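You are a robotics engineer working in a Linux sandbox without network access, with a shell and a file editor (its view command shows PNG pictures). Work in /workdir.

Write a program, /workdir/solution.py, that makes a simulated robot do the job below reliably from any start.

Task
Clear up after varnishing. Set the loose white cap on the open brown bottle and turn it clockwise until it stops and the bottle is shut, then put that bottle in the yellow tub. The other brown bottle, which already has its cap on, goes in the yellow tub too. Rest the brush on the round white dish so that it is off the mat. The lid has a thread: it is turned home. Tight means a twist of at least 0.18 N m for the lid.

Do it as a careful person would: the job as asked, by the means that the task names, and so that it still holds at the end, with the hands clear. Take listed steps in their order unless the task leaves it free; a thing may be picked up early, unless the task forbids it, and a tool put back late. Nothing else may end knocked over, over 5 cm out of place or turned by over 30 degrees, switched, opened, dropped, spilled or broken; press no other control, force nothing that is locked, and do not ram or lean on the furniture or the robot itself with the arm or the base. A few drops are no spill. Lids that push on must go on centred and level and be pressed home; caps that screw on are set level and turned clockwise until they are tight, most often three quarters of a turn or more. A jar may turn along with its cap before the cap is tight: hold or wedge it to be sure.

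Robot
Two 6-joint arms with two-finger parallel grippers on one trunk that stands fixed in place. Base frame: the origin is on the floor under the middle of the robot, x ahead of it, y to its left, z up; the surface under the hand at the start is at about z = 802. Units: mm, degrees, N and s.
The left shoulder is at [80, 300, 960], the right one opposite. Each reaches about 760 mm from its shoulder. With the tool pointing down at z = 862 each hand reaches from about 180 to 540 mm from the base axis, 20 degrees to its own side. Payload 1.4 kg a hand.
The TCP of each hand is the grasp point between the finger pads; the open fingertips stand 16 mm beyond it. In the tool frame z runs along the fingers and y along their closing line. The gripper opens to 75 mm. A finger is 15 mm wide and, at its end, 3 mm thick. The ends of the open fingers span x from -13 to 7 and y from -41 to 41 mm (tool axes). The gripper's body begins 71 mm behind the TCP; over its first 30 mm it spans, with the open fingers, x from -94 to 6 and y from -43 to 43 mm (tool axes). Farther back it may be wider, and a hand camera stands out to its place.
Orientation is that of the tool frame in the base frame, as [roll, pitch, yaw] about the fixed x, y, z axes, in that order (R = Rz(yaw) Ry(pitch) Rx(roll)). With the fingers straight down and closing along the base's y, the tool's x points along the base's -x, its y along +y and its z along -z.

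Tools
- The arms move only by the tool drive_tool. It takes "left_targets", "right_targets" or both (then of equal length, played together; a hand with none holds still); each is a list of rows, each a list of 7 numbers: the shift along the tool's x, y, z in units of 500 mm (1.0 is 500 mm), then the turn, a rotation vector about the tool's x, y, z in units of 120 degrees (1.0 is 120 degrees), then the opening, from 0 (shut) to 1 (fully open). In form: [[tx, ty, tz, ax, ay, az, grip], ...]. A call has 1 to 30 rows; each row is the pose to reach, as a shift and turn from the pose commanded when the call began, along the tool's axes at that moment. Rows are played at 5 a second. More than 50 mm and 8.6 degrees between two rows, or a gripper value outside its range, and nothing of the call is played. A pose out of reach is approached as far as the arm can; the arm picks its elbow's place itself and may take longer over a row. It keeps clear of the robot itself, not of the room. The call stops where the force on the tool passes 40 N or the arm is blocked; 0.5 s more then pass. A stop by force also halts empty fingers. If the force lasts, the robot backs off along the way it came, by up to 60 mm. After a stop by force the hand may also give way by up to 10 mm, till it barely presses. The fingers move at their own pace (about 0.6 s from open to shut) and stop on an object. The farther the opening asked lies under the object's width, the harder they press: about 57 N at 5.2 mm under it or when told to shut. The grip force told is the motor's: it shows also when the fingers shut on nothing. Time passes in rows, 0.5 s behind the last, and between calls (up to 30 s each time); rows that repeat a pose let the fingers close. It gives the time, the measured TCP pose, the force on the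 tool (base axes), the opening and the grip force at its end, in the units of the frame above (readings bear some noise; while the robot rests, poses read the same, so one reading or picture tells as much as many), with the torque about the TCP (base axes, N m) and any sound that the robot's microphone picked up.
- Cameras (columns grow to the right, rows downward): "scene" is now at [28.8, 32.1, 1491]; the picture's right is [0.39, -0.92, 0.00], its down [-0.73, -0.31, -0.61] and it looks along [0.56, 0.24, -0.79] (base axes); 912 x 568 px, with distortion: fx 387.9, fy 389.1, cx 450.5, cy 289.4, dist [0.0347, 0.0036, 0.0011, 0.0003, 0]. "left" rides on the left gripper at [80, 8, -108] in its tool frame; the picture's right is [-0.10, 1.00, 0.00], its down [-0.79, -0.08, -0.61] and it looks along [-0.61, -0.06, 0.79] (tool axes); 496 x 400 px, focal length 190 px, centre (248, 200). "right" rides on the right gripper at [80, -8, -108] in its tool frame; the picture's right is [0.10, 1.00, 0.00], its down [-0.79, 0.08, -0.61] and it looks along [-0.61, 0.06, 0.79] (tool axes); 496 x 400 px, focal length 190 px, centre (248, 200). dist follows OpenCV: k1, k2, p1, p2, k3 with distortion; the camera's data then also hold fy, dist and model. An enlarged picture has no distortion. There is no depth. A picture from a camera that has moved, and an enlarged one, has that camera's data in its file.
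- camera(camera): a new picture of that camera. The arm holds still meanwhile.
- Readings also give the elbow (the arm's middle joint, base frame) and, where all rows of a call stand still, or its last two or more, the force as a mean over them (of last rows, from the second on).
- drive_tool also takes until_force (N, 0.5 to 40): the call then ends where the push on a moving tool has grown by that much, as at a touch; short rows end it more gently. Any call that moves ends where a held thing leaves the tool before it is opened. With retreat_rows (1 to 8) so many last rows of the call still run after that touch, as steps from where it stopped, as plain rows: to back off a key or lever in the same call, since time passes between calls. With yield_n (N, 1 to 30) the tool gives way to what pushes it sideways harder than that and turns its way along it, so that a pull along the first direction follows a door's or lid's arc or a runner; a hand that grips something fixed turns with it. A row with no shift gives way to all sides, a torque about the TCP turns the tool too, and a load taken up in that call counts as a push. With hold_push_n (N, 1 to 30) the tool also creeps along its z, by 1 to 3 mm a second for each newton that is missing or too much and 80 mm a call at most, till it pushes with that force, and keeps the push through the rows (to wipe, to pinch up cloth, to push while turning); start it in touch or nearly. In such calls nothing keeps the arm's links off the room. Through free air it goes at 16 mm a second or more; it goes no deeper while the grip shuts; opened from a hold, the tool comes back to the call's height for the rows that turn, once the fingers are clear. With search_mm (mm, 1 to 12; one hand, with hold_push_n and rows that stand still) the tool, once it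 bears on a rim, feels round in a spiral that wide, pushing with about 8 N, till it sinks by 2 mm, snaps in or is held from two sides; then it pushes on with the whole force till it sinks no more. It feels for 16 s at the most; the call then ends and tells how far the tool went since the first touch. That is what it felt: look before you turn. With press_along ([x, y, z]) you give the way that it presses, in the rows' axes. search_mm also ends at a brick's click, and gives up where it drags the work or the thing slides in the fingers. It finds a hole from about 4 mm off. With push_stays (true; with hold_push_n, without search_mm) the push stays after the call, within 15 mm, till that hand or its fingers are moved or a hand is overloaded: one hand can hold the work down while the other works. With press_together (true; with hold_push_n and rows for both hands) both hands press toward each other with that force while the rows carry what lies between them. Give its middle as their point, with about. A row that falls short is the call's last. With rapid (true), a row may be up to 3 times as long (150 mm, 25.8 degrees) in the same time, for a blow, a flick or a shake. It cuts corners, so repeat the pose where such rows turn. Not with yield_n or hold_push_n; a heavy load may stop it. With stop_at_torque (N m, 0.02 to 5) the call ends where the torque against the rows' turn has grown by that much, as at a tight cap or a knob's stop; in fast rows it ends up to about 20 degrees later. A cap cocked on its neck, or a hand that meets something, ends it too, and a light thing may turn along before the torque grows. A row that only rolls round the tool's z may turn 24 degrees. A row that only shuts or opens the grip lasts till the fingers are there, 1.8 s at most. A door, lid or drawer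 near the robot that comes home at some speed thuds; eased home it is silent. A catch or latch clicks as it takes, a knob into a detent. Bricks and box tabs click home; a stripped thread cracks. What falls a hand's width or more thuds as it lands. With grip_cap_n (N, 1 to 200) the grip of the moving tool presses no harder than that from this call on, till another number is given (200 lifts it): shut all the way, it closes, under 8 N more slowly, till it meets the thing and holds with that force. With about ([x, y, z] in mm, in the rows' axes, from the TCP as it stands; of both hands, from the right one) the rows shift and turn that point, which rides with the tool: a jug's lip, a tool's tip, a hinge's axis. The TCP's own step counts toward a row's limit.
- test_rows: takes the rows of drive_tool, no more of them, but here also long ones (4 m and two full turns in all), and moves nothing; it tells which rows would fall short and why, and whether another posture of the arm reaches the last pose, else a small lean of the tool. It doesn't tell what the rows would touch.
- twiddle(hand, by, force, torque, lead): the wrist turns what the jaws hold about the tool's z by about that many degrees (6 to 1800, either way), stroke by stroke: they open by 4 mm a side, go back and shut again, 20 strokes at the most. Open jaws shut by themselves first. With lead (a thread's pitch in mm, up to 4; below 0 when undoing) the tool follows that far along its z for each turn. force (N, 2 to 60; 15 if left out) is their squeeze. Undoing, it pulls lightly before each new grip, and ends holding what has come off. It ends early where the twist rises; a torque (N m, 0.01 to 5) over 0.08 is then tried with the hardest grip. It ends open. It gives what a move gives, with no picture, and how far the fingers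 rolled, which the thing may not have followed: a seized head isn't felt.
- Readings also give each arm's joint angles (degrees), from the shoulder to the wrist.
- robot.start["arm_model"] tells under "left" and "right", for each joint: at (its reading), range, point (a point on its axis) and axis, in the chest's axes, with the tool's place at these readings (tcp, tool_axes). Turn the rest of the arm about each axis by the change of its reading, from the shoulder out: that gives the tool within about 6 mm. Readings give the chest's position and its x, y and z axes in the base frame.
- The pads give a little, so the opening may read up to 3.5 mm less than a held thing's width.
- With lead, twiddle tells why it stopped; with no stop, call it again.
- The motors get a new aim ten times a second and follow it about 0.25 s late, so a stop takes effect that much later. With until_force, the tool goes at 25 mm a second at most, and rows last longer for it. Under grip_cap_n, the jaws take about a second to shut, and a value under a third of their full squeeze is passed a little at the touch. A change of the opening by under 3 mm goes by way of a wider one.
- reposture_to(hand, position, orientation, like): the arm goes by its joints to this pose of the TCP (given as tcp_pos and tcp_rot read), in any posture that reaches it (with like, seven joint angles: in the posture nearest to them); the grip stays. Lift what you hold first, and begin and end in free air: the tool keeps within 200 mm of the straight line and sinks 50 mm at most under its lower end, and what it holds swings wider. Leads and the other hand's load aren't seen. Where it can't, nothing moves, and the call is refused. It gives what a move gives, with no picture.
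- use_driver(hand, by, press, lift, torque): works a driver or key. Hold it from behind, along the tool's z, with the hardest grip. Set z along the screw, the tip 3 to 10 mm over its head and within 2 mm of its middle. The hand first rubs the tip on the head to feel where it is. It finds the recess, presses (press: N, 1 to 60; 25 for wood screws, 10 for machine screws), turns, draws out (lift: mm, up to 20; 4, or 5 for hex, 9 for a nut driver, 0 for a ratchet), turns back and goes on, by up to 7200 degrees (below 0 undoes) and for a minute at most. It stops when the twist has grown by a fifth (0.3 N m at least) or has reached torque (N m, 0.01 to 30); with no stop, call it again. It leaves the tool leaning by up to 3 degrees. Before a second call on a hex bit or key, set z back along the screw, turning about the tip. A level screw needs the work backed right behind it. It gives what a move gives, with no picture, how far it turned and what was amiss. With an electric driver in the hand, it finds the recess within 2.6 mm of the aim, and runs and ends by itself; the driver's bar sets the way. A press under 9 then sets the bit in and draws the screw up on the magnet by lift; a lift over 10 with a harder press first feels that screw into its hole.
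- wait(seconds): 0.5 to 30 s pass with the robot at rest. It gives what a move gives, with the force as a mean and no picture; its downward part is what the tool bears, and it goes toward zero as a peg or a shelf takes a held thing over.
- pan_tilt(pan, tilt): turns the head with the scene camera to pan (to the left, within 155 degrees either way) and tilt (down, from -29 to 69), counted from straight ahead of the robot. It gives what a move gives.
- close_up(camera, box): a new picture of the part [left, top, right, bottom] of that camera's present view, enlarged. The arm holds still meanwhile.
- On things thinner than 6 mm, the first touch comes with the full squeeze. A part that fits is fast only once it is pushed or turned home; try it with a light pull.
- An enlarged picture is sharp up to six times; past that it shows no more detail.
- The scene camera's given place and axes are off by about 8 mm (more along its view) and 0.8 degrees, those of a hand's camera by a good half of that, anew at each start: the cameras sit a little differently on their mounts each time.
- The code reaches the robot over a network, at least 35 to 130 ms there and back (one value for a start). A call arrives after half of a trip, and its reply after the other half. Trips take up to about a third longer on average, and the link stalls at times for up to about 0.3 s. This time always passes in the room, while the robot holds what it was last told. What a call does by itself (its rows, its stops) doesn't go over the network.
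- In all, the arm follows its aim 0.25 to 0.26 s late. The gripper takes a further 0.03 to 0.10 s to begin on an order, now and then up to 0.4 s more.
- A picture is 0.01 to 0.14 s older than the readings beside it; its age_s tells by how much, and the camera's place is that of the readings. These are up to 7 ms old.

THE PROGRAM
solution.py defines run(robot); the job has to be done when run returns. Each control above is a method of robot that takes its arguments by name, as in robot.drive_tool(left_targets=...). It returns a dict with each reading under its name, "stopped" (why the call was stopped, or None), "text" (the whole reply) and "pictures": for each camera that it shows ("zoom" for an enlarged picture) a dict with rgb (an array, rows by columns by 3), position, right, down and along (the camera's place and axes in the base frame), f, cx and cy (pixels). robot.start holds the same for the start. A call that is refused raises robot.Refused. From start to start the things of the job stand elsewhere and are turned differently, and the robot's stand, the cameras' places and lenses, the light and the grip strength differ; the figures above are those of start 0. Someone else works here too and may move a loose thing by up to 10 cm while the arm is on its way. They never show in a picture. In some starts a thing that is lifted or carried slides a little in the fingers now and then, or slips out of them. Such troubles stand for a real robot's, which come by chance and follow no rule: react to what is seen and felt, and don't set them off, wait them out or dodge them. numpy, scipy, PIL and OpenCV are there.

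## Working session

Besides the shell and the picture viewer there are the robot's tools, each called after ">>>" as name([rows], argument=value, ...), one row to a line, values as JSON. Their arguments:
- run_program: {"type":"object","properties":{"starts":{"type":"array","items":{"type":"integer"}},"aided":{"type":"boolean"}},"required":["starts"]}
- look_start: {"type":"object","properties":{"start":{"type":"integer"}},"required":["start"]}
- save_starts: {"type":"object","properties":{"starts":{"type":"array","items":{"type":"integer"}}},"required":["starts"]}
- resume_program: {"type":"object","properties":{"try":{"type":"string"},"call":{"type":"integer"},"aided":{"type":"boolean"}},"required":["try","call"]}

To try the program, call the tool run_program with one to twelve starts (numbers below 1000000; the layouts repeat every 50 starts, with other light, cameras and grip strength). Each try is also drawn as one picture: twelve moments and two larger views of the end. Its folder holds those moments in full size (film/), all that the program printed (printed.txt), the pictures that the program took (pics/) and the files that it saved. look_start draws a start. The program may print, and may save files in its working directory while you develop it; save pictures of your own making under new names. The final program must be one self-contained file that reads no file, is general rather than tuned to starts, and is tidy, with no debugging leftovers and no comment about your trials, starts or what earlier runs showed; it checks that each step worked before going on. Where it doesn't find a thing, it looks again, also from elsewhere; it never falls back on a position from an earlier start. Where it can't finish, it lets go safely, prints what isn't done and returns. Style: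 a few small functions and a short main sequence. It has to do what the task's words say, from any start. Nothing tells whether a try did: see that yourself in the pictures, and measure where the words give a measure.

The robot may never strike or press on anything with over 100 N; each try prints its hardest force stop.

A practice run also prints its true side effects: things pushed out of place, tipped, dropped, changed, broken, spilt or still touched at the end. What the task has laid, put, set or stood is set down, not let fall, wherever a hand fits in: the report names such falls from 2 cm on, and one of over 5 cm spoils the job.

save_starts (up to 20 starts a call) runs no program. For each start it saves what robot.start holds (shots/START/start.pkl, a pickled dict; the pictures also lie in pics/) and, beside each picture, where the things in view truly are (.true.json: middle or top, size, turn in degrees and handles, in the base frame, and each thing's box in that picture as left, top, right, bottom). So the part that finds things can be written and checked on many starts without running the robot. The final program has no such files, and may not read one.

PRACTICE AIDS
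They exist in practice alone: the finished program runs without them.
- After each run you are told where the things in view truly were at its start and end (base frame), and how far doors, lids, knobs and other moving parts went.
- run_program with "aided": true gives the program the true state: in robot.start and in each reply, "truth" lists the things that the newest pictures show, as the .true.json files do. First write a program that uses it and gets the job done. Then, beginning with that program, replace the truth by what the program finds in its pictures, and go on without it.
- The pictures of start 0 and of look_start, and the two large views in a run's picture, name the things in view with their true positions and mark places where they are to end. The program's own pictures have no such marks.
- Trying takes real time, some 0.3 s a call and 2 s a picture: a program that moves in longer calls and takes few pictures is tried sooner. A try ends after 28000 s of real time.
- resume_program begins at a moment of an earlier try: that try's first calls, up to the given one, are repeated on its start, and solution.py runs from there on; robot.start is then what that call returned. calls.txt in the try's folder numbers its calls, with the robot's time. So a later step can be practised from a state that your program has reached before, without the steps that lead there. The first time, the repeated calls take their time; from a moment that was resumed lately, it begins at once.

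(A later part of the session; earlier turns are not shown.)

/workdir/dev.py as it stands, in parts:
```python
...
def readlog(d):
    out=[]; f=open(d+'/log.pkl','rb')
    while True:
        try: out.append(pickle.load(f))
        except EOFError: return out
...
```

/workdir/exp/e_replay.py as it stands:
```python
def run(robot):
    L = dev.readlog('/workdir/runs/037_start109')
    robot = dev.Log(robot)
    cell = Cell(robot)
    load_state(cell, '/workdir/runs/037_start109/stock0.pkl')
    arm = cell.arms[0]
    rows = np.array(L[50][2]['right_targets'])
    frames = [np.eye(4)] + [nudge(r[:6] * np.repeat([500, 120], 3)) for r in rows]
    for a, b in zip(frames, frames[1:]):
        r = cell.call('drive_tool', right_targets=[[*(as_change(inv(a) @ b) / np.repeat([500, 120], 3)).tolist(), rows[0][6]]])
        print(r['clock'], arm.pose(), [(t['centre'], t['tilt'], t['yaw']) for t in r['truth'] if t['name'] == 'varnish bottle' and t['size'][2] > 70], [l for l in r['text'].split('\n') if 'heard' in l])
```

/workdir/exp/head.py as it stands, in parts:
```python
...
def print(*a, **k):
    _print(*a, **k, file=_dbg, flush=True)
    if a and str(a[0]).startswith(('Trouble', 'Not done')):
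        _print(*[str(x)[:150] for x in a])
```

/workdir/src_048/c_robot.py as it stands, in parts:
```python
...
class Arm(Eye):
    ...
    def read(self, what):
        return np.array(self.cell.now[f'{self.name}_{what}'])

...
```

>>> run_program(starts=[157,158,159,160,161,162,163,164,165,166,167,168], aided=true)

```text
start 157: the program ran to its end; ended at 434 s after 272 calls; force stops 0; side effects: none; picture: runs/049_start157/film.png
truly, at the start (base frame, mm): varnish bottle middle [448.0, -33.0, 839.0], turned 72.0 degrees; yellow parts tub middle [657.0, 57.0, 829.0], turned 9.0 degrees; varnish bottle middle [449.0, 30.0, 835.0], turned -90.0 degrees; glue brush middle [355.0, 203.0, 808.0], turned -111.0 degrees; glue dish middle [697.0, 232.0, 816.0], turned -149.0 degrees; lid middle [569.0, -210.0, 807.0], turned -90.0 degrees; long spacer block middle [570.0, -486.0, 825.0], turned -90.0 degrees; lid middle [449.0, 30.0, 867.0], turned -90.0 degrees; taped riser block middle [602.0, 612.0, 881.0], turned -90.0 degrees; short stop block middle [585.0, 688.0, 980.0], turned -110.0 degrees
truly, at the end (base frame, mm): varnish bottle middle [624.0, 38.0, 843.0], turned 35.0 degrees; yellow parts tub middle [657.0, 57.0, 829.0], turned 8.0 degrees; varnish bottle middle [680.0, 75.0, 839.0], turned -53.0 degrees; glue brush middle [687.0, 232.0, 835.0], turned 2.0 degrees; glue dish middle [697.0, 232.0, 816.0], turned -149.0 degrees; long spacer block middle [570.0, -486.0, 825.0], turned -90.0 degrees

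start 158: the program ran to its end; ended at 417 s after 248 calls; force stops 0; side effects: none; picture: runs/049_start158/film.png
truly, at the start (base frame, mm): varnish bottle middle [457.0, -69.0, 839.0], turned 42.0 degrees; yellow parts tub middle [649.0, 39.0, 829.0], turned 148.0 degrees; varnish bottle middle [410.0, 114.0, 835.0], turned -90.0 degrees; glue brush middle [400.0, 346.0, 808.0], turned -84.0 degrees; glue dish middle [636.0, 366.0, 816.0], turned 121.0 degrees; lid middle [410.0, 114.0, 867.0], turned -90.0 degrees; lid middle [530.0, -126.0, 807.0], turned -90.0 degrees; long spacer block middle [570.0, -536.0, 825.0], turned -90.0 degrees; taped riser block middle [602.0, 562.0, 881.0], turned -90.0 degrees; short stop block middle [585.0, 638.0, 980.0], turned -110.0 degrees
truly, at the end (base frame, mm): varnish bottle middle [610.0, 41.0, 843.0], turned 12.0 degrees; yellow parts tub middle [649.0, 39.0, 829.0], turned 148.0 degrees; varnish bottle middle [667.0, -1.0, 839.0], turned -92.0 degrees; glue brush middle [646.0, 370.0, 835.0], turned -165.0 degrees; glue dish middle [636.0, 366.0, 816.0], turned 121.0 degrees; long spacer block middle [570.0, -536.0, 825.0], turned -90.0 degrees

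start 159: the program ran to its end; ended at 389 s after 241 calls; force stops 0; side effects: none; picture: runs/049_start159/film.png
truly, at the start (base frame, mm): varnish bottle middle [445.0, -148.0, 839.0], turned -42.0 degrees; yellow parts tub middle [673.0, -70.0, 829.0], turned 149.0 degrees; varnish bottle middle [479.0, -20.0, 835.0], turned -90.0 degrees; glue brush middle [419.0, 175.0, 808.0], turned -21.0 degrees; glue dish middle [618.0, 250.0, 816.0], turned 22.0 degrees; lid middle [599.0, -260.0, 807.0], turned -90.0 degrees; lid middle [479.0, -20.0, 867.0], turned -90.0 degrees; long spacer block middle [570.0, -536.0, 825.0], turned -90.0 degrees; taped riser block middle [602.0, 562.0, 881.0], turned -90.0 degrees
truly, at the end (base frame, mm): varnish bottle middle [649.0, -44.0, 843.0], turned -33.0 degrees; yellow parts tub middle [673.0, -70.0, 829.0], turned 149.0 degrees; varnish bottle middle [690.0, -102.0, 839.0], turned -121.0 degrees; glue brush middle [603.0, 250.0, 835.0], turned 1.0 degrees; glue dish middle [618.0, 250.0, 816.0], turned 22.0 degrees; long spacer block middle [570.0, -536.0, 825.0], turned -90.0 degrees

start 160: the program ran to its end; ended at 400 s after 254 calls; force stops 0; side effects: none; picture: runs/049_start160/film.png
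truly, at the start (base frame, mm): varnish bottle middle [442.0, -196.0, 839.0], turned -106.0 degrees; yellow parts tub middle [600.0, 37.0, 829.0], turned 74.0 degrees; varnish bottle middle [410.0, 25.0, 835.0], turned -90.0 degrees; glue brush middle [384.0, 201.0, 808.0], turned -1.0 degrees; glue dish middle [638.0, 200.0, 816.0], turned 171.0 degrees; lid middle [530.0, -215.0, 807.0], turned -90.0 degrees; lid middle [410.0, 25.0, 867.0], turned -90.0 degrees; long spacer block middle [570.0, -536.0, 825.0], turned -90.0 degrees; taped riser block middle [602.0, 562.0, 881.0], turned -90.0 degrees; short stop block middle [585.0, 638.0, 980.0], turned -110.0 degrees
truly, at the end (base frame, mm): varnish bottle middle [570.0, 5.0, 843.0], turned -115.0 degrees; yellow parts tub middle [600.0, 37.0, 829.0], turned 74.0 degrees; varnish bottle middle [613.0, 64.0, 839.0], turned -49.0 degrees; glue brush middle [622.0, 203.0, 835.0], turned -13.0 degrees; glue dish middle [638.0, 200.0, 816.0], turned 171.0 degrees; long spacer block middle [570.0, -536.0, 825.0], turned -90.0 degrees

start 161: the program ran to its end; ended at 565 s after 365 calls; force stops 0; side effects: none; picture: runs/049_start161/film.png
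truly, at the start (base frame, mm): varnish bottle middle [449.0, -213.0, 839.0], turned 173.0 degrees; yellow parts tub middle [714.0, -24.0, 829.0], turned -81.0 degrees; varnish bottle middle [510.0, 22.0, 835.0], turned -90.0 degrees; glue brush middle [470.0, 239.0, 808.0], turned 9.0 degrees; glue dish middle [621.0, 292.0, 816.0], turned 159.0 degrees; lid middle [630.0, -218.0, 807.0], turned -90.0 degrees; long spacer block middle [670.0, -386.0, 825.0], turned -90.0 degrees; lid middle [510.0, 22.0, 867.0], turned -90.0 degrees
truly, at the end (base frame, mm): varnish bottle middle [699.0, -57.0, 843.0], turned -171.0 degrees; yellow parts tub middle [714.0, -24.0, 829.0], turned -81.0 degrees; varnish bottle middle [690.0, 7.0, 839.0], turned -66.0 degrees; glue brush middle [601.0, 289.0, 835.0], turned 15.0 degrees; glue dish middle [621.0, 292.0, 816.0], turned 159.0 degrees
Trouble: the dish does not stay put
Trouble: the left arm did not get there: stopped in row 10 (left hand): the held thing left the tool; the commanded pose is now the measured one

start 162: the program ran to its end; ended at 411 s after 258 calls; force stops 0; side effects: none; picture: runs/049_start162/film.png
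truly, at the start (base frame, mm): varnish bottle middle [520.0, -136.0, 839.0], turned -159.0 degrees; yellow parts tub middle [630.0, 62.0, 829.0], turned 17.0 degrees; varnish bottle middle [460.0, -3.0, 835.0], turned -90.0 degrees; glue brush middle [382.0, 96.0, 808.0], turned -83.0 degrees; glue dish middle [654.0, 214.0, 816.0], turned 131.0 degrees; lid middle [580.0, -243.0, 807.0], turned -90.0 degrees; long spacer block middle [620.0, -486.0, 825.0], turned -90.0 degrees; lid middle [460.0, -3.0, 867.0], turned -90.0 degrees; taped riser block middle [652.0, 612.0, 881.0], turned -90.0 degrees
truly, at the end (base frame, mm): varnish bottle middle [599.0, 34.0, 843.0], turned -148.0 degrees; yellow parts tub middle [630.0, 62.0, 829.0], turned 17.0 degrees; varnish bottle middle [651.0, 86.0, 839.0], turned -74.0 degrees; glue brush middle [636.0, 221.0, 835.0], turned -14.0 degrees; glue dish middle [654.0, 214.0, 816.0], turned 131.0 degrees

start 163: the program ran to its end; ended at 482 s after 287 calls; force stops 0; side effects: none; picture: runs/049_start163/film.png
truly, at the start (base frame, mm): varnish bottle middle [445.0, -68.0, 839.0], turned -52.0 degrees; yellow parts tub middle [703.0, 185.0, 829.0], turned -62.0 degrees; varnish bottle middle [515.0, 80.0, 835.0], turned -90.0 degrees; glue brush middle [419.0, 153.0, 808.0], turned 69.0 degrees; glue dish middle [626.0, 441.0, 816.0], turned -122.0 degrees; long spacer block middle [570.0, -436.0, 825.0], turned -90.0 degrees; lid middle [515.0, 80.0, 867.0], turned -90.0 degrees; lid middle [635.0, -160.0, 807.0], turned -90.0 degrees; taped riser block middle [602.0, 662.0, 881.0], turned -90.0 degrees
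truly, at the end (base frame, mm): varnish bottle middle [699.0, 217.0, 843.0], turned -41.0 degrees; yellow parts tub middle [703.0, 185.0, 829.0], turned -62.0 degrees; varnish bottle middle [702.0, 146.0, 839.0], turned -123.0 degrees; glue brush middle [630.0, 445.0, 836.0], turned -149.0 degrees; glue dish middle [626.0, 441.0, 816.0], turned -122.0 degrees; long spacer block middle [570.0, -436.0, 825.0], turned -90.0 degrees

start 164: the program ran to its end; ended at 553 s after 338 calls; force stops 0; side effects: none; picture: runs/049_start164/film.png
truly, at the start (base frame, mm): varnish bottle middle [471.0, -218.0, 839.0], turned 118.0 degrees; yellow parts tub middle [725.0, -19.0, 829.0], turned -91.0 degrees; varnish bottle middle [460.0, 0.0, 835.0], turned -90.0 degrees; glue brush middle [389.0, 169.0, 808.0], turned 171.0 degrees; glue dish middle [573.0, 347.0, 816.0], turned 164.0 degrees; lid middle [460.0, 0.0, 867.0], turned -90.0 degrees; long spacer block middle [620.0, -336.0, 825.0], turned -90.0 degrees; lid middle [580.0, -240.0, 807.0], turned -90.0 degrees
truly, at the end (base frame, mm): varnish bottle middle [705.0, -50.0, 843.0], turned -169.0 degrees; yellow parts tub middle [725.0, -19.0, 829.0], turned -91.0 degrees; varnish bottle middle [710.0, 14.0, 839.0], turned -119.0 degrees; glue brush middle [582.0, 346.0, 836.0], turned -168.0 degrees; glue dish middle [573.0, 347.0, 816.0], turned 164.0 degrees; long spacer block middle [620.0, -336.0, 825.0], turned -90.0 degrees
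Trouble: the cap sits badly in the fingers

start 165: the program ran to its end; ended at 440 s after 281 calls; force stops 0; side effects: none; picture: runs/049_start165/film.png
truly, at the start (base frame, mm): varnish bottle middle [452.0, -131.0, 839.0], turned 38.0 degrees; yellow parts tub middle [754.0, -10.0, 829.0], turned -68.0 degrees; varnish bottle middle [517.0, 30.0, 835.0], turned -90.0 degrees; glue brush middle [448.0, 222.0, 808.0], turned 2.0 degrees; glue dish middle [610.0, 262.0, 816.0], turned -133.0 degrees; long spacer block middle [520.0, -486.0, 825.0], turned -90.0 degrees; lid middle [637.0, -210.0, 807.0], turned -90.0 degrees; lid middle [517.0, 30.0, 867.0], turned -90.0 degrees; taped riser block middle [552.0, 612.0, 881.0], turned -90.0 degrees
truly, at the end (base frame, mm): varnish bottle middle [727.0, -53.0, 843.0], turned 28.0 degrees; yellow parts tub middle [737.0, -18.0, 829.0], turned -76.0 degrees; varnish bottle middle [702.0, 13.0, 839.0], turned -91.0 degrees; glue brush middle [596.0, 262.0, 835.0], turned -1.0 degrees; glue dish middle [610.0, 262.0, 816.0], turned -133.0 degrees; long spacer block middle [520.0, -486.0, 825.0], turned -90.0 degrees; taped riser block middle [552.0, 612.0, 881.0], turned -90.0 degrees; short stop block middle [535.0, 688.0, 980.0], turned -110.0 degrees

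start 166: the program ran to its end; ended at 444 s after 270 calls; force stops 0; side effects: none; picture: runs/049_start166/film.png
truly, at the start (base frame, mm): varnish bottle middle [426.0, -7.0, 839.0], turned -126.0 degrees; yellow parts tub middle [588.0, 95.0, 829.0], turned -86.0 degrees; varnish bottle middle [410.0, 213.0, 835.0], turned -90.0 degrees; glue brush middle [414.0, 466.0, 808.0], turned 53.0 degrees; glue dish middle [559.0, 375.0, 816.0], turned -138.0 degrees; lid middle [410.0, 213.0, 867.0], turned -90.0 degrees; long spacer block middle [570.0, -486.0, 825.0], turned -90.0 degrees; lid middle [530.0, -27.0, 807.0], turned -90.0 degrees; taped riser block middle [602.0, 612.0, 881.0], turned -90.0 degrees
truly, at the end (base frame, mm): varnish bottle middle [571.0, 61.0, 843.0], turned -115.0 degrees; yellow parts tub middle [588.0, 95.0, 829.0], turned -86.0 degrees; varnish bottle middle [592.0, 130.0, 839.0], turned -160.0 degrees; glue brush middle [542.0, 376.0, 835.0], turned 36.0 degrees; glue dish middle [559.0, 375.0, 816.0], turned -138.0 degrees; long spacer block middle [570.0, -486.0, 825.0], turned -90.0 degrees

start 167: the program ran to its end; ended at 400 s after 251 calls; force stops 0; side effects: none; picture: runs/049_start167/film.png
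truly, at the start (base frame, mm): varnish bottle middle [418.0, -245.0, 839.0], turned -111.0 degrees; yellow parts tub middle [707.0, -10.0, 829.0], turned 178.0 degrees; varnish bottle middle [438.0, 30.0, 835.0], turned -90.0 degrees; glue brush middle [449.0, 195.0, 808.0], turned -90.0 degrees; glue dish middle [649.0, 214.0, 816.0], turned -105.0 degrees; lid middle [558.0, -210.0, 807.0], turned -90.0 degrees; lid middle [438.0, 30.0, 867.0], turned -90.0 degrees; long spacer block middle [670.0, -486.0, 825.0], turned -90.0 degrees; taped riser block middle [702.0, 612.0, 881.0], turned -90.0 degrees
truly, at the end (base frame, mm): varnish bottle middle [672.0, 3.0, 843.0], turned -108.0 degrees; yellow parts tub middle [707.0, -10.0, 829.0], turned 178.0 degrees; varnish bottle middle [737.0, -28.0, 839.0], turned -123.0 degrees; glue brush middle [640.0, 215.0, 836.0], turned -13.0 degrees; glue dish middle [649.0, 214.0, 816.0], turned -105.0 degrees

start 168: the program ran to its end; ended at 383 s after 243 calls; force stops 0; side effects: none; picture: runs/049_start168/film.png
truly, at the start (base frame, mm): varnish bottle middle [411.0, 24.0, 839.0], turned -1.0 degrees; yellow parts tub middle [613.0, 61.0, 829.0], turned 70.0 degrees; varnish bottle middle [410.0, 146.0, 835.0], turned -90.0 degrees; glue brush middle [401.0, 258.0, 808.0], turned -6.0 degrees; glue dish middle [517.0, 349.0, 816.0], turned -16.0 degrees; lid middle [410.0, 146.0, 867.0], turned -90.0 degrees; lid middle [530.0, -94.0, 807.0], turned -90.0 degrees; long spacer block middle [570.0, -486.0, 825.0], turned -90.0 degrees; taped riser block middle [602.0, 612.0, 881.0], turned -90.0 degrees; short stop block middle [585.0, 688.0, 980.0], turned -110.0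 degrees
truly, at the end (base frame, mm): varnish bottle middle [579.0, 32.0, 843.0], turned -6.0 degrees; yellow parts tub middle [613.0, 61.0, 829.0], turned 70.0 degrees; varnish bottle middle [602.0, 101.0, 839.0], turned -35.0 degrees; glue brush middle [504.0, 347.0, 835.0], turned 14.0 degrees; glue dish middle [517.0, 349.0, 816.0], turned -16.0 degrees; long spacer block middle [570.0, -486.0, 825.0], turned -90.0 degrees
```

```bash
cd /workdir && python3 scan.py runs/049_* | grep -v SLID | cut -c1-260; grep -v '^left_\|^right_\|^chest\|^head' runs/049_start161/dbg.txt | awk '/at brush/{f=1} f' | cut -c1-200 | head -75
```

```text
runs/049_start157
  103->104 t189.1 drive_tool cap moved 4 [393.0, -206.0, 961.0]->[393.0, -205.0, 957.0] yaw -75.0->-75.0 tilt 2; right hand was 36 off, now right 23 off at [ 379. -214.  973.] 
runs/049_start158
runs/049_start159
  131->132 t235.9 drive_tool cap moved 6 [375.0, -216.0, 963.0]->[381.0, -215.0, 963.0] yaw 86.0->88.0 tilt 0; right hand was 10 off, now right 13 off at [ 371. -219.  971.] 
runs/049_start160
  106->107 t180.8 drive_tool open moved 10 [376.0, -200.0, 938.0]->[374.0, -200.0, 928.0] yaw -79.0->-79.0 tilt 1; right hand was 52 off, now left 53 off at [ 360. -152.  912.] 
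runs/049_start161
  310->311 t494.7 drive_tool brush moved 5 [415.0, -27.0, 808.0]->[412.0, -23.0, 808.0] yaw -45.0->-45.0 tilt 0; left hand was 60 off, now left 119 off at [372.  15. 913.] stopped in row 10 (left hand): the held thing left the tool; the commanded pose is now t
runs/049_start162
runs/049_start163
  101->102 t192.4 drive_tool cap moved 5 [377.0, -212.0, 962.0]->[377.0, -212.0, 957.0] yaw -90.0->-89.0 tilt 2; right hand was 29 off, now right 18 off at [ 381. -212.  974.] 
  119->120 t223.7 drive_tool cap moved 5 [373.0, -213.0, 955.0]->[374.0, -213.0, 950.0] yaw 159.0->159.0 tilt 3; right hand was 29 off, now right 20 off at [ 382. -213.  969.] 
runs/049_start164
  52->53 t104.6 drive_tool open moved 50 [471.0, -218.0, 839.0]->[520.0, -226.0, 839.0] yaw 118.0->120.0 tilt 0; right hand was 158 off, now right 93 off at [ 575. -228.  914.] 
runs/049_start165
  170->171 t304.3 drive_tool tub moved 17 [753.0, -11.0, 829.0]->[738.0, -18.0, 829.0] yaw -69.0->-76.0 tilt 0; right hand was 72 off, now right 75 off at [720. -59. 890.] 
runs/049_start166
  135->136 t241.8 drive_tool cap moved 6 [366.0, -225.0, 960.0]->[372.0, -223.0, 960.0] yaw 33.0->35.0 tilt 2; right hand was 13 off, now right 12 off at [ 369. -220.  972.] 
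  215->216 t372.9 drive_tool brush moved 82 [414.0, 466.0, 808.0]->[403.0, 547.0, 808.0] yaw 53.0->58.0 tilt 0; left hand was 126 off, now left 133 off at [362. 424. 840.] 
runs/049_start167
runs/049_start168
at brush   t368.8 pose [487.11 237.51 817.98   7.85  43.87] lag [ 0.1   0.06  0.08 -0.16  0.1   0.01] F [-0.4 -0.1  0.7] M [0.08 0.07 0.03] gap 62.5  
lifted     t372.5 pose [485.64 238.34 911.57   7.95  43.35] lag [ 0.1  -1.01 -0.49  0.11  0.08  0.02] F [ 0.1  0.1 -2.3] M [ 0.02 -0.09 -0.04] gap 37.3  
      left dish credit 0 score 0.33 z 2.2 [643.8  295.22]
      scene dish credit 0.2 score 0.49 z 9.8 [645.63 297.12]
      scene dish credit 0 score 0.31 z 4.9 [644.72 297.55]
      left dish credit 0.2 score 0.73 z -15.1 [604.26 297.06]
      left dish credit 0 score 0.53 z -15.0 [604.2  297.09]
      left dish credit 0 score 0.19 z -5.0 [235.25 472.3 ]
   left sees dish at [603.33 298.03 800.97] was [625.3  290.08 801.  ]
      left dish credit 0.2 score 0.50 z -1.0 [625.43 295.62]
      scene dish credit 0.2 score 0.62 z -3.9 [625.77 290.54]
      scene dish credit 0 score 0.35 z -9.6 [646.83 297.57]
   scene sees dish at [625.23 290.14 800.98] was [603.33 298.03 800.97]
      left dish credit 0 score 0.40 z -1.3 [643.05 294.86]
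      scene dish credit 0.2 score 0.33 z -6.4 [628.57 287.23]
      scene dish credit 0 score 0.42 z -3.6 [625.82 290.17]
      left dish credit 0.2 score 0.72 z -15.0 [603.08 297.19]
      left dish credit 0 score 0.52 z -15.2 [603.04 297.21]
      left dish credit 0 score 0.21 z -4.6 [242.41 473.27]
   left sees dish at [602.06 298.2  800.95] was [625.23 290.14 800.98]
      left dish credit 0.2 score 0.50 z -0.9 [625.87 295.74]
      left dish credit 0 score 0.35 z -1.5 [635.18 312.37]
      scene dish credit 0.2 score 0.64 z -1.8 [625.71 290.61]
      scene dish credit 0 score 0.35 z 4.4 [642.46 296.21]
   scene sees dish at [625.12 290.12 800.95] was [602.06 298.2  800.95]
Trouble: the dish does not stay put
   at call 273 clock: 425.9
left joints allow a turn about the tool's z of: [130.0, -100.0]
      scene tub credit 0.2 score 0.97 z -1.3 [717.36 -26.64]
   stock tub moved 0.1 [716.99 -26.37 802.26]
      scene dish credit 0.2 score 0.97 z -4.2 [625.78 290.22]
   stock dish moved 0.2 [625.34 290.   800.95]
      scene other bottle credit 0.2 score 0.87 z -2.6 [692.64   4.6 ]
   stock other bottle moved 0.0 [692.54   4.63 806.25]
      scene capped bottle credit 0.2 score 0.95 z -5.6 [707.57 -59.37]
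   stock capped bottle moved 0.0 [705.82 -59.42 802.26]
   unseen []
   settled 1 [-0.94 -0.75  0.44  0.02  0.25]
set        t456.2 pose [426.73 -40.03 819.46 -45.18  43.82] lag [0.17 1.23 0.28 0.66 0.15 0.04] F [-0.7  1.3  3. ] M [ 0.04  0.09 -0.05] gap 37.2  
      scene tub credit 0.2 score 0.91 z -1.7 [717.3  -26.57]
   stock tub moved 0.1 [716.95 -26.29 802.25]
      scene dish credit 0.2 score 0.99 z -4.1 [625.8  290.27]
   stock dish moved 0.1 [625.34 290.1  800.95]
      scene other bottle credit 0.2 score 0.87 z -2.6 [692.68   4.65]
   stock other bottle moved 0.1 [692.54   4.75 806.25]
      scene brush credit 0.2 score 0.88 z 8.1 [418.74 -28.7 ]
   stock brush moved 3.8 [418.55 -28.56 801.  ]
      scene capped bottle credit 0.2 score 0.90 z -5.9 [706.73 -59.32]
   stock capped bottle moved 0.1 [705.84 -59.33 802.26]
   unseen []
STATE stock3 after call 298
      left brush credit 0.2 score 0.96 z 4.4 [422.1  -31.98]
   left sees brush at [422.81 -32.61 799.5 ] was [418.55 -28.56 801.  ]
      left brush credit 0.2 score 1.07 z 2.4 [422.54 -34.66]
   low: left sees brush at [423.57 -36.18 799.58] was [422.81 -32.61 799.5 ]
   settled 1 [-1.65  0.5   2.98  0.07 -0.33]
at brush   t491.1 pose [373.68  14.68 820.64 -45.51  36.72] lag [ 0.05  0.08 -0.05  0.07 -0.19 -0.12] F [ 0.6 -0.5  1.7] M [-0.07  0.05 -0.03] gap 46.1  
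Trouble: the left arm did not get there: stopped in row 10 (left hand): the held thing left the tool; the commanded pose is now the measured one
   at call 311 clock: 494.7
left joints allow a turn about the tool's z of: [120.0, -120.0]
stopped in row 10 (left hand): the held thing left the tool; the commanded pose is now the measured one
      scene tub credit 0.2 score 0.97 z -0.8 [717.37 -26.6 ]
   stock tub moved 0.2 [717.03 -26.26 802.25]
      scene dish credit 0.2 score 0.95 z -4.2 [625.77 290.26]
   stock dish moved 0.0 [625.34 290.09 800.95]
      scene other bottle credit 0.2 score 0.88 z -3.9 [692.67   4.68]
   stock other bottle moved 0.1 [692.62   4.74 806.25]
      scene brush credit 0 score 0.89 z 4.4 [415.54 -24.39]
   stock brush moved 0.0 [414.78 -24.29 801.01]
      scene capped bottle credit 0.2 score 0.93 z -6.0 [707.45 -59.49]
   stock capped bottle moved 0.1 [705.85 -59.34 802.25]
   unseen []
STATE stock4 after call 321
      left brush credit 0.2 score 0.98 z 3.4 [418.25 -26.76]
   left sees brush at [418.99 -26.91 800.51] was [414.78 -24.29 801.01]
```

```bash
cd /workdir && grep -v '^left_\|^right_\|^chest\|^head' runs/049_start164/dbg.txt | grep -v credit | awk '/at cap/{f=1} f' | cut -c1-200 | head -50
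```

```text
at cap     t121.9 pose [ 580.99 -235.13  820.86  -44.96   37.92] lag [ 0.01  0.19 -0.2   0.16 -0.15  0.09] F [-4.8 -1.3 -1.1] M [ 0.03 -0.03  0.02] gap 49.7  
lifted     t126.0 pose [ 580.48 -234.55  916.48  -44.84   37.5 ] lag [ 0.17 -1.03 -0.61  0.34  0.34  0.03] F [-5.4 -2.5 -3.3] M [ 0.07 -0.06 -0.04] gap 22.1  
   scene sees open bottle at [ 519.51 -217.29  800.97] was [ 470.98 -210.78  800.97]
   right sees open bottle at [ 521.76 -218.25  798.89] was [ 519.51 -217.29  800.97]
   low: right sees open bottle at [ 521.88 -217.99  798.4 ] was [ 521.76 -218.25  798.89]
STATE over after call 90
   load cap (array([-4.61,  0.16,  1.11, -1.35,  0.47, -0.  ]), np.float64(0.9111664591116646))
   slid 1.41
Trouble: the cap sits badly in the fingers
   at call 93 clock: 147.3
right joints allow a turn about the tool's z of: [120.0, -110.0]
   stock tub moved 0.1 [721.14  -7.01 801.01]
   stock dish moved 0.0 [563.99 357.65 801.  ]
   stock other bottle moved 0.0 [456.4    7.16 800.97]
   stock brush moved 0.2 [384.8  174.69 801.02]
   stock open bottle moved 0.5 [ 521.45 -218.15  798.37]
   unseen []
   settled 0 [-0.53 -0.52  0.22 -0.06 -0.37]
set        t168.3 pose [509.89 -89.37 820.86  30.1   37.63] lag [-0.18  1.07 -0.08  0.95 -0.04 -0.05] F [-1.9 -1.1  2.3] M [-0.03  0.09 -0.01] gap 21.9  
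   stock tub moved 0.3 [721.24  -6.97 801.01]
   stock dish moved 0.0 [563.99 357.65 801.01]
   stock other bottle moved 0.0 [456.42   7.16 800.95]
   stock brush moved 0.0 [384.82 174.7  801.02]
   stock open bottle moved 0.0 [ 521.45 -218.15  798.34]
   stock cap moved 2.1 [506.67 -92.5  801.  ]
   unseen []
STATE stock1 after call 117
   right sees cap at [508.42 -91.23 797.5 ] was [506.67 -92.5  801.  ]
   low: right sees cap at [507.45 -89.43 798.28] was [508.42 -91.23 797.5 ]
   settled 0 [ 0.01  0.36  2.41 -0.   -0.04]
at cap     t195.4 pose [506.11 -90.04 819.17  30.03  19.31] lag [ 0.05  0.15 -0.12  0.07 -0.08  0.04] F [1.5 0.5 1.8] M [ 0.05 -0.04  0.  ] gap 50.3  
lifted     t199.5 pose [505.75 -88.97 921.17  30.26  19.5 ] lag [ 0.16 -0.08 -0.46  0.38  0.26  0.1 ] F [-3.3 -0.9 -3.2] M [ 0.07 -0.03  0.02] gap 24.2  
   right sees open bottle at [ 520.39 -219.98  799.46] was [ 521.45 -218.15  798.34]
   low: right sees open bottle at [ 520.87 -219.79  799.36] was [ 520.39 -219.98  799.46]
STATE over after call 134
   load cap (array([ 0.01,  0.11,  1.18,  0.77, -1.04, -0.03]), np.float64(0.9031135857873692))
   slid 0.52
   aim: bottle [-0.28 -0.06 -0.46]
   settled 2 [-0.5  -0.26 -0.75 -0.07 -0.17]
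   level [ 3.06  0.11 -1.01]
   levelled [ 4.15  0.04 -1.5 ]
   hook failed (0, 0, 0) [ 3.78 -0.02 -1.27]
   load cap (array([ 1.04, -1.24,  2.37, -0.09,  0.71,  0.01]), np.float64(0.8995533157713893))
   slid 0.24
   aim: bottle [ 0.72  0.45 -0.43]
   settled 1 [-0.02  0.69 -0.36 -0.07  0.11]
   level [ 5.85 -0.9   3.69]
   levelled [8.89 1.32 3.29]
   hook failed (0.5, 0, -1.3) [9.39 1.32 1.99]
   load cap (array([-1.62,  1.47, -1.75, -0.13, -0.21, -0.  ]), np.float64(0.8764280667216497))
```

```bash
cd /workdir && grep -v '^left_\|^right_\|^chest\|^head' runs/049_start164/dbg.txt | grep -v credit | awk '/at cap/{f=1} f' | cut -c1-200 | sed -n 50,66p; cat t63.py; python3 t63.py runs/049_start164 | cut -c1-220
```

```text
   load cap (array([-1.62,  1.47, -1.75, -0.13, -0.21, -0.  ]), np.float64(0.8764280667216497))
   slid 0.38
   aim: bottle [0.07 0.86 0.59]
   settled 0 [-0.65 -0.81 -0.77 -0.01 -0.39]
   level [ 2.54 -0.26 -1.43]
   levelled [ 2.06 -0.52 -3.43]
   hook (2, 0, -0.5) [ 2.6   0.78 -5.32]
pressed    t269.9 pose [ 523.   -219.32  887.51   -0.07   19.32] lag [-0.15  2.36  1.01  1.5  -0.19  0.05] F [-5.  -0.5  5.2] M [-0.03  0.01 -0.02] gap 24.2  
turned     t280.4 pose [ 522.68 -218.18  887.01  -89.7    20.  ] lag [ 0.13  2.33  0.73 -0.14 -1.03  0.62] F [3.6 0.3 7.5] M [-0.08  0.03  0.04] gap 24.2  
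hanging    t284.7 pose [ 544.46 -213.52  920.47  -89.89   19.25] lag [ 0.01  0.15 -0.09 -0.29  0.07 -0.13] F [-5.3 -1.3 -2. ] M [0.06 0.02 0.  ] gap 24.2  
STATE hanging after call 170
   load capped bottle (array([ 0.63,  0.94, -0.7 ,  0.63, -0.34, -0.01]), np.float64(0.8953488372093024))
   settled 0 [-0.68 -0.   -1.67  0.04 -0.25]
   settled 0 [-0.07  0.21 -0.59 -0.17 -0.07]
helper     t317.9 pose [ 359.12 -151.42  911.61  -95.17   84.93] lag [-0.28  0.56 -0.25  0.09 -0.4  -0.36] F [-2.2  4.   1.1] M [-0.08 -0.08 -0.07] gap 74.8  
STATE both after call 184
   take [ 2.07 -2.45  1.27 -0.44  0.19 -0.  ]
exec(open('off.py').read())
# hook trace: truth per call while the cap is near the bottle
for d in sys.argv[1:]:
    L=dev.readlog(d); out=[]
    for i,(n,name,kw,r,tag) in enumerate(L[:-1]):
        tag=L[i+1][4]
        if not tag or name!='drive_tool': continue
        for s,(fr,ld) in tag['arms'].items():
            if not ld or s+'_targets' not in kw: continue
            T=truth_of(r)
            if 'cap' not in T or 'open' not in T: continue
            c=np.array(T['cap']['centre']); b=np.array(T['open']['centre'])
            if norm(c-b)>52 or (ld[0]!='cap' and (not out or out[-1][0]!='cap')): continue
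            R=turn('z',-tool_pose(fr)[3]); v=apply(R,c-b)
            out.append((ld[0],f"{n}:[{v[0]:.0f},{v[1]:.0f},{c[2]-839:.0f}|{b[2]-839:.0f}] c{T['cap']['tilt']} b{T['open']['tilt']} y{T['open']['yaw']:.0f}"))
    print(d[5:],' '.join(o[1] for o in out[-6:]))
049_start164 155:[-2,-1,51|0] c0 b0 y120 159:[-7,-1,46|0] c20 b0 y120 160:[-1,0,46|1] c20 b2 y120 161:[3,0,43|1] c1 b2 y120 162:[1,-1,41|1] c0 b2 y120 163:[0,0,40|1] c1 b0 y120
```

```bash
cd /workdir && for d in runs/03[0-9]_* runs/04[0-9]_*; do grep -A1 '^at brush' $d/dbg.txt 2>/dev/null | tr '\n' ' ' | sed 's/at brush/\nat brush/g' | awk -v d=$d 'NF{print d, $0}' ; done | sed 's/lag \[[^]]*\]//g; s/M \[[^]]*\]//g' | grep 'gap 4[0-9]' | cut -c1-230
```

```text
runs/030_start31 at brush   t381.8 pose [412.01 148.15 819.65  57.71  30.03]  F [0.2 0.3 1.8]  gap 45.9   lifted     t385.7 pose [412.18 148.14 916.52  57.7   30.02]  F [-0.1  0.7 -1.9]  gap 22.4   
runs/036_start12 at brush   t375.9 pose [368.21 155.43 819.2  -84.68  29.91]  F [ 0.1 -0.4 -0.2]  gap 46.6   lifted     t379.7 pose [368.   157.06 914.56 -84.62  29.7 ]  F [-1.1 -0.1 -2.7]  gap 22.1   
runs/036_start26 at brush   t383.4 pose [481.73 -77.28 818.96  93.44  37.11]  F [ 1.3 -0.1  0. ]  gap 46.7   lifted     t387.5 pose [479.48 -78.41 912.89  93.44  36.81]  F [ 0.8  0.2 -1.5]  gap 22.0   
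runs/036_start27 at brush   t358.0 pose [372.44 231.78 820.45 -69.1   44.08]  F [ 0.5 -0.3  0.9]  gap 46.0   lifted     t361.9 pose [372.01 231.66 914.48 -69.07  44.07]  F [-0.4 -1.1 -3.3]  gap 21.7   
runs/036_start62 at brush   t366.6 pose [364.92 156.06 819.48 -84.13  29.93]  F [ 1.2 -0.5  0.8]  gap 45.2   lifted     t370.4 pose [363.81 157.7  914.57 -84.08  29.83]  F [-0.6  0.6 -2.8]  gap 22.2   
runs/036_start76 at brush   t376.7 pose [483.09 -77.93 819.85  93.77  36.98]  F [0.6 0.2 0. ]  gap 46.3   lifted     t380.7 pose [481.28 -79.46 911.    93.69  36.68]  F [-5.6 -0.9 -3.3]  gap 22.2   
runs/037_start100 at brush   t378.9 pose [347.43 338.34 819.04  51.08  29.79]  F [0.2 1.2 0. ]  gap 45.6   lifted     t382.8 pose [345.22 338.64 914.47  51.18  29.46]  F [ 0.  -1.3 -1.8]  gap 22.0   
runs/037_start101 at brush   t492.4 pose [446.94 167.59 819.53  56.11  36.93]  F [ 0.3 -0.8  0. ]  gap 46.6   lifted     t496.2 pose [446.15 167.25 913.23  55.99  36.77]  F [ 0.6 -0.8 -2.2]  gap 22.1   
runs/037_start110 at brush   t368.7 pose [333.92 191.55 818.99  -2.94  30.28]  F [0.4 0.1 0.2]  gap 46.4   lifted     t372.8 pose [331.53 190.74 914.75  -3.2   29.91]  F [-1.2  0.6 -1.9]  gap 22.2   
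runs/039_start112 at brush   t367.5 pose [366.7  156.12 819.27 -83.56  29.73]  F [ 0.1 -1.2 -0.7]  gap 46.5   lifted     t371.4 pose [365.05 156.2  913.62 -83.71  29.41]  F [ 0.5  1.1 -2.1]  gap 22.3   
runs/039_start114 at brush   t411.5 pose [439.09 167.26 818.41  -7.09  43.85]  F [-1.3 -0.2  1.3]  gap 46.2   lifted     t415.6 pose [437.86 168.22 913.88  -7.11  43.69]  F [ 0.3  0.2 -2.4]  gap 21.8   
runs/039_start116 at brush   t358.3 pose [362.52 425.09 818.    55.53  29.67]  F [-0.3 -0.3  0.4]  gap 46.2   lifted     t362.1 pose [360.13 425.09 914.71  55.59  29.11]  F [ 0.  -1.1 -3.4]  gap 22.2   
runs/039_start122 at brush   t358.7 pose [410.09 211.1  818.95  57.08  43.97]  F [ 0.  -0.5  0.6]  gap 45.5   lifted     t362.4 pose [409.99 212.06 914.85  57.04  43.89]  F [ 3.4 -2.6 -2.1]  gap 21.8   
runs/042_start126 at brush   t374.5 pose [482.51 -77.12 819.    93.63  36.93]  F [-1.5 -0.9  0.3]  gap 46.2   lifted     t378.5 pose [480.29 -77.31 912.6   93.86  36.73]  F [-6.  -1.4 -3.8]  gap 21.9   
runs/042_start127 at brush   t354.8 pose [371.48 234.62 817.95 -67.32  43.78]  F [-0.1 -0.7  0. ]  gap 45.9   lifted     t358.6 pose [369.75 233.88 913.25 -67.46  43.68]  F [ 0.2 -1.1 -2.8]  gap 22.0   
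runs/042_start131 at brush   t358.8 pose [409.46 148.36 820.36  58.67  29.94]  F [ 0.8 -0.3  0.4]  gap 46.0   lifted     t362.6 pose [409.   148.64 914.65  58.7   29.92]  F [-1.7  1.  -3.9]  gap 22.3   
runs/049_start160 at brush   t369.7 pose [336.47 191.62 818.41  -3.68  29.42]  F [-0.4  1.   1.1]  gap 46.4   lifted     t373.4 pose [335.37 193.23 916.34  -3.6   28.93]  F [-0.3  0.5 -2. ]  gap 22.2   
runs/049_start161 at brush   t491.1 pose [373.68  14.68 820.64 -45.51  36.72]  F [ 0.6 -0.5  1.7]  gap 46.1   Trouble: the left arm did not get there: stopped in row 10 (left hand): the held thing left the tool; the commanded pose
runs/049_start161 at brush   t525.4 pose [368.27  20.29 820.44 -44.15  36.41]  F [ 1.1 -0.5  2.3]  gap 46.2   lifted     t529.1 pose [365.33  21.24 911.79 -44.33  35.6 ]  F [-0.8  1.6 -4.6]  gap 22.3   
runs/049_start162 at brush   t376.3 pose [366.93 152.47 818.36 -84.12  30.22]  F [-0.7  0.3  0.6]  gap 46.0   lifted     t380.2 pose [366.05 152.09 917.22 -84.18  30.09]  F [ 0.6  1.1 -2.9]  gap 21.8   
runs/049_start164 at brush   t511.6 pose [439.73 167.65 818.05  -7.4   43.57]  F [-0.9 -0.4  2. ]  gap 46.2   lifted     t515.5 pose [437.87 168.22 913.16  -7.38  43.15]  F [-2.8  1.4 -3.3]  gap 21.7   
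runs/049_start166 at brush   t411.8 pose [353.31 504.65 819.76  60.5   30.11]  F [ 1.1  0.  -1.2]  gap 46.3   lifted     t415.6 pose [351.19 502.5  913.76  60.42  29.52]  F [ 0.6 -0.2 -2.1]  gap 22.3   
```

```bash
cd /workdir && cat t65.py; python3 t65.py runs/049_start164 136 171 open | cut -c1-230
```

```text
exec(open('off.py').read())
d=sys.argv[1]; L=dev.readlog(d)
for i in range(int(sys.argv[2]),int(sys.argv[3])):
    n,name,kw,r,_=L[i]; tag=L[i+1][4]
    T=truth_of(r)
    s=next((s for s in ('right','left') if s+'_targets' in kw),'right')
    fr,ld=tag['arms'][s]
    pts=apply(fr,hand_points(50))
    print(n,name,s,len(kw.get(s+'_targets',[])),f"t{r.get('clock',0):.1f}",tool_pose(fr).round(0),'low',pts[:,2].min().round(),'camlow',pts[-24:,2].min().round(),'F',r.get(s+'_wrist_force'),'gap',r.get(s+'_finger_gap'),{k:(T[k]['centre'],T[k]['tilt']) for k in sys.argv[4:] if k in T}, r.get('stopped') or '',[l for l in r['text'].split('\n') if 'sound' in l or 'heard' in l])
136 camera right 0 t0.0 [ 518. -220.  906.    0.   20.] low 889.0 camlow 968.0 F None gap None {'open': ([520.0, -225.0, 839.0], 0)}  []
137 close_up right 0 t0.0 [ 518. -220.  906.    0.   20.] low 889.0 camlow 968.0 F None gap None {'open': ([520.0, -225.0, 839.0], 0)}  []
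138 drive_tool right 14 t209.8 [ 506. -220.  903.    0.   39.] low 886.0 camlow 922.0 F [3.8, 0.6, 0.3] gap 24.2 {'open': ([520.0, -225.0, 839.0], 0)}  []
139 drive_tool right 6 t211.6 [ 506. -221.  896.    0.   39.] low 879.0 camlow 915.0 F [-0.7, 0.1, 2.0] gap 24.2 {'open': ([520.0, -225.0, 839.0], 0)}  []
140 drive_tool right 1 t212.5 [ 506. -220.  895.    0.   39.] low 878.0 camlow 914.0 F [1.7, 1.0, 1.0] gap 24.2 {'open': ([520.0, -225.0, 839.0], 0)}  []
141 drive_tool right 1 t213.3 [ 506. -221.  895.    0.   39.] low 878.0 camlow 913.0 F [0.2, 0.1, -0.4] gap 24.2 {'open': ([520.0, -225.0, 839.0], 0)}  []
142 drive_tool right 9 t215.8 [ 515. -220.  895.    0.   39.] low 878.0 camlow 913.0 F [-5.0, 0.1, -0.5] gap 24.2 {'open': ([520.0, -226.0, 840.0], 0)}  []
143 drive_tool right 26 t221.6 [ 522. -220.  894.   -0.   19.] low 876.0 camlow 957.0 F [-5.9, -0.1, -1.3] gap 24.2 {'open': ([520.0, -225.0, 839.0], 0)}  []
144 drive_tool right 11 t224.5 [ 523. -220.  893.    0.   19.] low 876.0 camlow 956.0 F [2.7, 0.6, 4.2] gap 24.2 {'open': ([520.0, -226.0, 839.0], 0)}  []
145 drive_tool right 8 t226.7 [ 523. -220.  893.    0.   20.] low 876.0 camlow 954.0 F [4.5, 1.9, 4.1] gap 24.2 {'open': ([520.0, -226.0, 839.0], 0)}  []
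146 drive_tool right 5 t228.4 [ 518. -219.  903.   -0.   19.] low 886.0 camlow 967.0 F [-7.9, -0.6, -2.0] gap 24.2 {'open': ([520.0, -226.0, 839.0], 0)}  []
147 camera right 0 t0.0 [ 518. -219.  903.   -0.   19.] low 886.0 camlow 967.0 F None gap None {'open': ([520.0, -226.0, 839.0], 0)}  []
148 close_up right 0 t0.0 [ 518. -219.  903.   -0.   19.] low 886.0 camlow 967.0 F None gap None {'open': ([520.0, -226.0, 839.0], 0)}  []
149 drive_tool right 15 t232.5 [ 506. -218.  898.    1.   39.] low 881.0 camlow 916.0 F [4.7, 0.7, -1.1] gap 24.2 {'open': ([520.0, -226.0, 839.0], 0)}  []
150 drive_tool right 6 t234.3 [ 508. -220.  891.   -0.   40.] low 874.0 camlow 906.0 F [-5.5, -0.2, 1.7] gap 24.2 {'open': ([520.0, -225.0, 840.0], 1)}  []
151 drive_tool right 1 t235.2 [ 508. -218.  891.    0.   40.] low 874.0 camlow 907.0 F [-0.5, -0.3, -0.3] gap 24.2 {'open': ([520.0, -226.0, 840.0], 0)}  []
152 drive_tool right 9 t237.6 [ 516. -219.  892.   -0.   40.] low 875.0 camlow 907.0 F [-4.7, -0.7, -0.6] gap 24.2 {'open': ([524.0, -225.0, 841.0], 6)}  []
153 drive_tool right 26 t243.5 [ 525. -219.  894.   -0.   21.] low 877.0 camlow 954.0 F [-2.5, 0.0, 0.3] gap 24.2 {'open': ([526.0, -225.0, 841.0], 8)}  []
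154 drive_tool right 15 t247.2 [ 528. -217.  894.    0.   21.] low 876.0 camlow 952.0 F [3.2, 1.3, 5.3] gap 24.2 {'open': ([527.0, -225.0, 841.0], 10)}  []
155 drive_tool right 7 t249.2 [ 518. -219.  901.   -0.   19.] low 883.0 camlow 964.0 F [3.0, 0.5, -1.0] gap 24.2 {'open': ([520.0, -225.0, 839.0], 0)}  []
156 camera right 0 t0.0 [ 518. -219.  901.   -0.   19.] low 883.0 camlow 964.0 F None gap None {'open': ([520.0, -225.0, 839.0], 0)}  []
157 close_up right 0 t0.0 [ 518. -219.  901.   -0.   19.] low 883.0 camlow 964.0 F None gap None {'open': ([520.0, -225.0, 839.0], 0)}  []
158 drive_tool right 14 t253.1 [ 509. -218.  902.    0.   39.] low 885.0 camlow 919.0 F [3.9, -0.1, -0.2] gap 24.2 {'open': ([520.0, -225.0, 839.0], 0)}  []
159 drive_tool right 6 t255.0 [ 510. -220.  894.    0.   39.] low 877.0 camlow 912.0 F [0.1, 0.5, 1.1] gap 24.2 {'open': ([520.0, -225.0, 839.0], 0)}  []
160 drive_tool right 8 t257.2 [ 518. -220.  894.    0.   39.] low 878.0 camlow 911.0 F [-4.5, 0.0, -1.0] gap 24.2 {'open': ([522.0, -225.0, 840.0], 2)}  []
161 drive_tool right 26 t263.1 [ 525. -219.  892.   -0.   20.] low 875.0 camlow 954.0 F [-5.7, -0.9, -1.3] gap 24.2 {'open': ([522.0, -225.0, 840.0], 2)}  []
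162 drive_tool right 9 t265.6 [ 524. -219.  890.    0.   20.] low 873.0 camlow 953.0 F [-4.5, -0.2, 0.4] gap 24.2 {'open': ([523.0, -225.0, 840.0], 2)}  []
163 drive_tool right 7 t267.6 [ 523. -218.  889.    0.   20.] low 871.0 camlow 951.0 F [4.8, 0.1, 2.5] gap 24.2 {'open': ([523.0, -226.0, 840.0], 0)}  []
164 drive_tool right 8 t269.9 [ 523. -219.  888.   -0.   19.] low 870.0 camlow 950.0 F [-5.0, -0.5, 5.2] gap 24.2 {'open': ([523.0, -226.0, 839.0], 0)}  []
165 drive_tool right 23 t275.2 [ 523. -218.  887.  -45.   20.] low 870.0 camlow 949.0 F [-4.9, -1.8, 4.6] gap 24.2 {'open': ([524.0, -226.0, 839.0], 0)}  []
166 drive_tool right 23 t280.4 [ 523. -218.  887.  -90.   20.] low 869.0 camlow 948.0 F [3.6, 0.3, 7.5] gap 24.2 {'open': ([524.0, -225.0, 839.0], 0)}  []
167 drive_tool right 6 t282.3 [ 522. -219.  888.  -90.   20.] low 871.0 camlow 949.0 F [0.8, -0.7, 0.3] gap 24.2 {'open': ([524.0, -225.0, 839.0], 0)}  []
168 drive_tool right 9 t284.7 [ 544. -214.  920.  -90.   19.] low 901.0 camlow 982.0 F [-5.3, -1.3, -2.0] gap 24.2 {'open': ([550.0, -220.0, 872.0], 5)}  []
169 camera right 0 t0.0 [ 544. -214.  920.  -90.   19.] low 901.0 camlow 982.0 F None gap None {'open': ([550.0, -220.0, 872.0], 5)}  []
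170 close_up right 0 t0.0 [ 544. -214.  920.  -90.   19.] low 901.0 camlow 982.0 F None gap None {'open': ([550.0, -220.0, 872.0], 5)}  []
```

```bash
cd /workdir && python3 - <<'E'
exec(open('off.py').read())
L=dev.readlog('runs/049_start164')
for i in (166,167,168,171):
    n,name,kw,r,tag=L[i]
    print(n,np.array(kw['right_targets'][-1][:6])*np.repeat([500,120],3)); print('\n'.join(l for l in r['text'].split('\n') if l.startswith('right')))
print(L[168][4]['mean'][L[168][4]['slots']['right']])
E
grep -A14 '^STATE hanging' runs/049_start164/dbg.txt | grep -v credit | cut -c1-200; grep -B22 '^STATE hanging' runs/049_start164/dbg.txt | cut -c1-200 | tail -8
```

```text
166 [-2.75  4.52 -0.69 14.08 -0.08 42.87]
right_tcp_pos: [524.2, -226.3, 887.3]
right_tcp_rot: [-179.8, 19.7, 88.3]
right_wrist_force: [3.6, 0.3, 7.5]
right_wrist_torque: [-0.08, 0.03, 0.04]
right_finger_gap: 24.2
right_gripper_force: 56.0
right_joint angles: [10.7, 51.8, 0.0, 50.0, 82.9, 109.1, 103.2]
right_elbow: [285.9, -257.4, 1122.3]
right joints allow a turn about the tool's z of: [10.0, -20.0]
167 [ -9.73   5.05 -19.64  -2.89  -0.35   0.43]
right_tcp_pos: [523.7, -226.9, 888.5]
right_tcp_rot: [-179.9, 19.9, 88.2]
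right_wrist_force: [0.8, -0.7, 0.3]
right_wrist_torque: [0.05, -0.02, 0.04]
right_finger_gap: 24.2
right_gripper_force: 55.7
right_joint angles: [10.8, 51.7, 0.0, 49.9, 83.1, 109.4, 103.4]
right_elbow: [283.1, -252.9, 1126.9]
right joints allow a turn about the tool's z of: [10.0, -20.0]
168 [ -6.18  23.29 -32.68  -5.18   0.89   1.87]
right_tcp_pos: [546.4, -222.0, 920.8]
right_tcp_rot: [174.6, 18.7, 86.3]
right_wrist_force: [-5.3, -1.3, -2.0]
right_wrist_torque: [0.06, 0.02, 0.0]
right_finger_gap: 24.2
right_gripper_force: 55.3
right_joint angles: [10.9, 53.2, 0.0, 39.7, 86.5, 109.5, 103.5]
right_elbow: [286.0, -254.4, 1115.4]
right joints allow a turn about the tool's z of: [10.0, -10.0]
171 [ -6.11  64.53 -53.56 -14.79   4.54   5.31]
right_tcp_pos: [606.4, -211.2, 978.7]
right_tcp_rot: [158.5, 13.2, 82.2]
right_wrist_force: [-2.0, 0.0, -0.6]
right_wrist_torque: [-0.03, -0.05, 0.01]
right_finger_gap: 24.2
right_gripper_force: 56.1
right_joint angles: [10.5, 59.1, 0.0, 17.6, 86.0, 108.5, 103.0]
right_elbow: [302.7, -257.4, 1096.0]
right joints allow a turn about the tool's z of: [10.0, 0.0]
[ 1.11 -0.23 -0.42 -0.1   0.34 -0.99  0.32 -0.04  0.22  2.48 -2.71 -0.22  0.06  0.11 -0.13]
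STATE hanging after call 170
   load capped bottle (array([ 0.63,  0.94, -0.7 ,  0.63, -0.34, -0.01]), np.float64(0.8953488372093024))
   settled 0 [-0.68 -0.   -1.67  0.04 -0.25]
   settled 0 [-0.07  0.21 -0.59 -0.17 -0.07]
helper     t317.9 pose [ 359.12 -151.42  911.61  -95.17   84.93] lag [-0.28  0.56 -0.25  0.09 -0.4  -0.36] F [-2.2  4.   1.1] M [-0.08 -0.08 -0.07] gap 74.8  
STATE both after call 184
   take [ 2.07 -2.45  1.27 -0.44  0.19 -0.  ]
   settled 1 [-0.93 -0.25  0.03 -0.3  -0.11]
16:0.03 32:0.07 48:0.06 64:0.05 80:0.09 96:0.11 112:0.06    take [ 0.19 -0.32 -1.93  0.79 -0.99 -0.  ]
   settled 2 [-0.33  0.44  0.95 -0.1   0.19]
16:0.07 32:0.05 48:0.14 62:0.18 74:0.40 78:0.38 82:0.40 86:0.52    take [ 2.72  1.45  1.65  2.41 -0.18  0.  ]
   settled 2 [-0.18 -0.23 -0.59 -0.03  0.05]
   scene sees tub at [721.33  -7.02 801.02] was [721.24  -6.97 801.01]
   settled 0 [-0.65 -0.81 -0.77 -0.01 -0.39]
   level [ 2.54 -0.26 -1.43]
   levelled [ 2.06 -0.52 -3.43]
   hook (2, 0, -0.5) [ 2.6   0.78 -5.32]
pressed    t269.9 pose [ 523.   -219.32  887.51   -0.07   19.32] lag [-0.15  2.36  1.01  1.5  -0.19  0.05] F [-5.  -0.5  5.2] M [-0.03  0.01 -0.02] gap 24.2  
turned     t280.4 pose [ 522.68 -218.18  887.01  -89.7    20.  ] lag [ 0.13  2.33  0.73 -0.14 -1.03  0.62] F [3.6 0.3 7.5] M [-0.08  0.03  0.04] gap 24.2  
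hanging    t284.7 pose [ 544.46 -213.52  920.47  -89.89   19.25] lag [ 0.01  0.15 -0.09 -0.29  0.07 -0.13] F [-5.3 -1.3 -2. ] M [0.06 0.02 0.  ] gap 24.2  
STATE hanging after call 170
```

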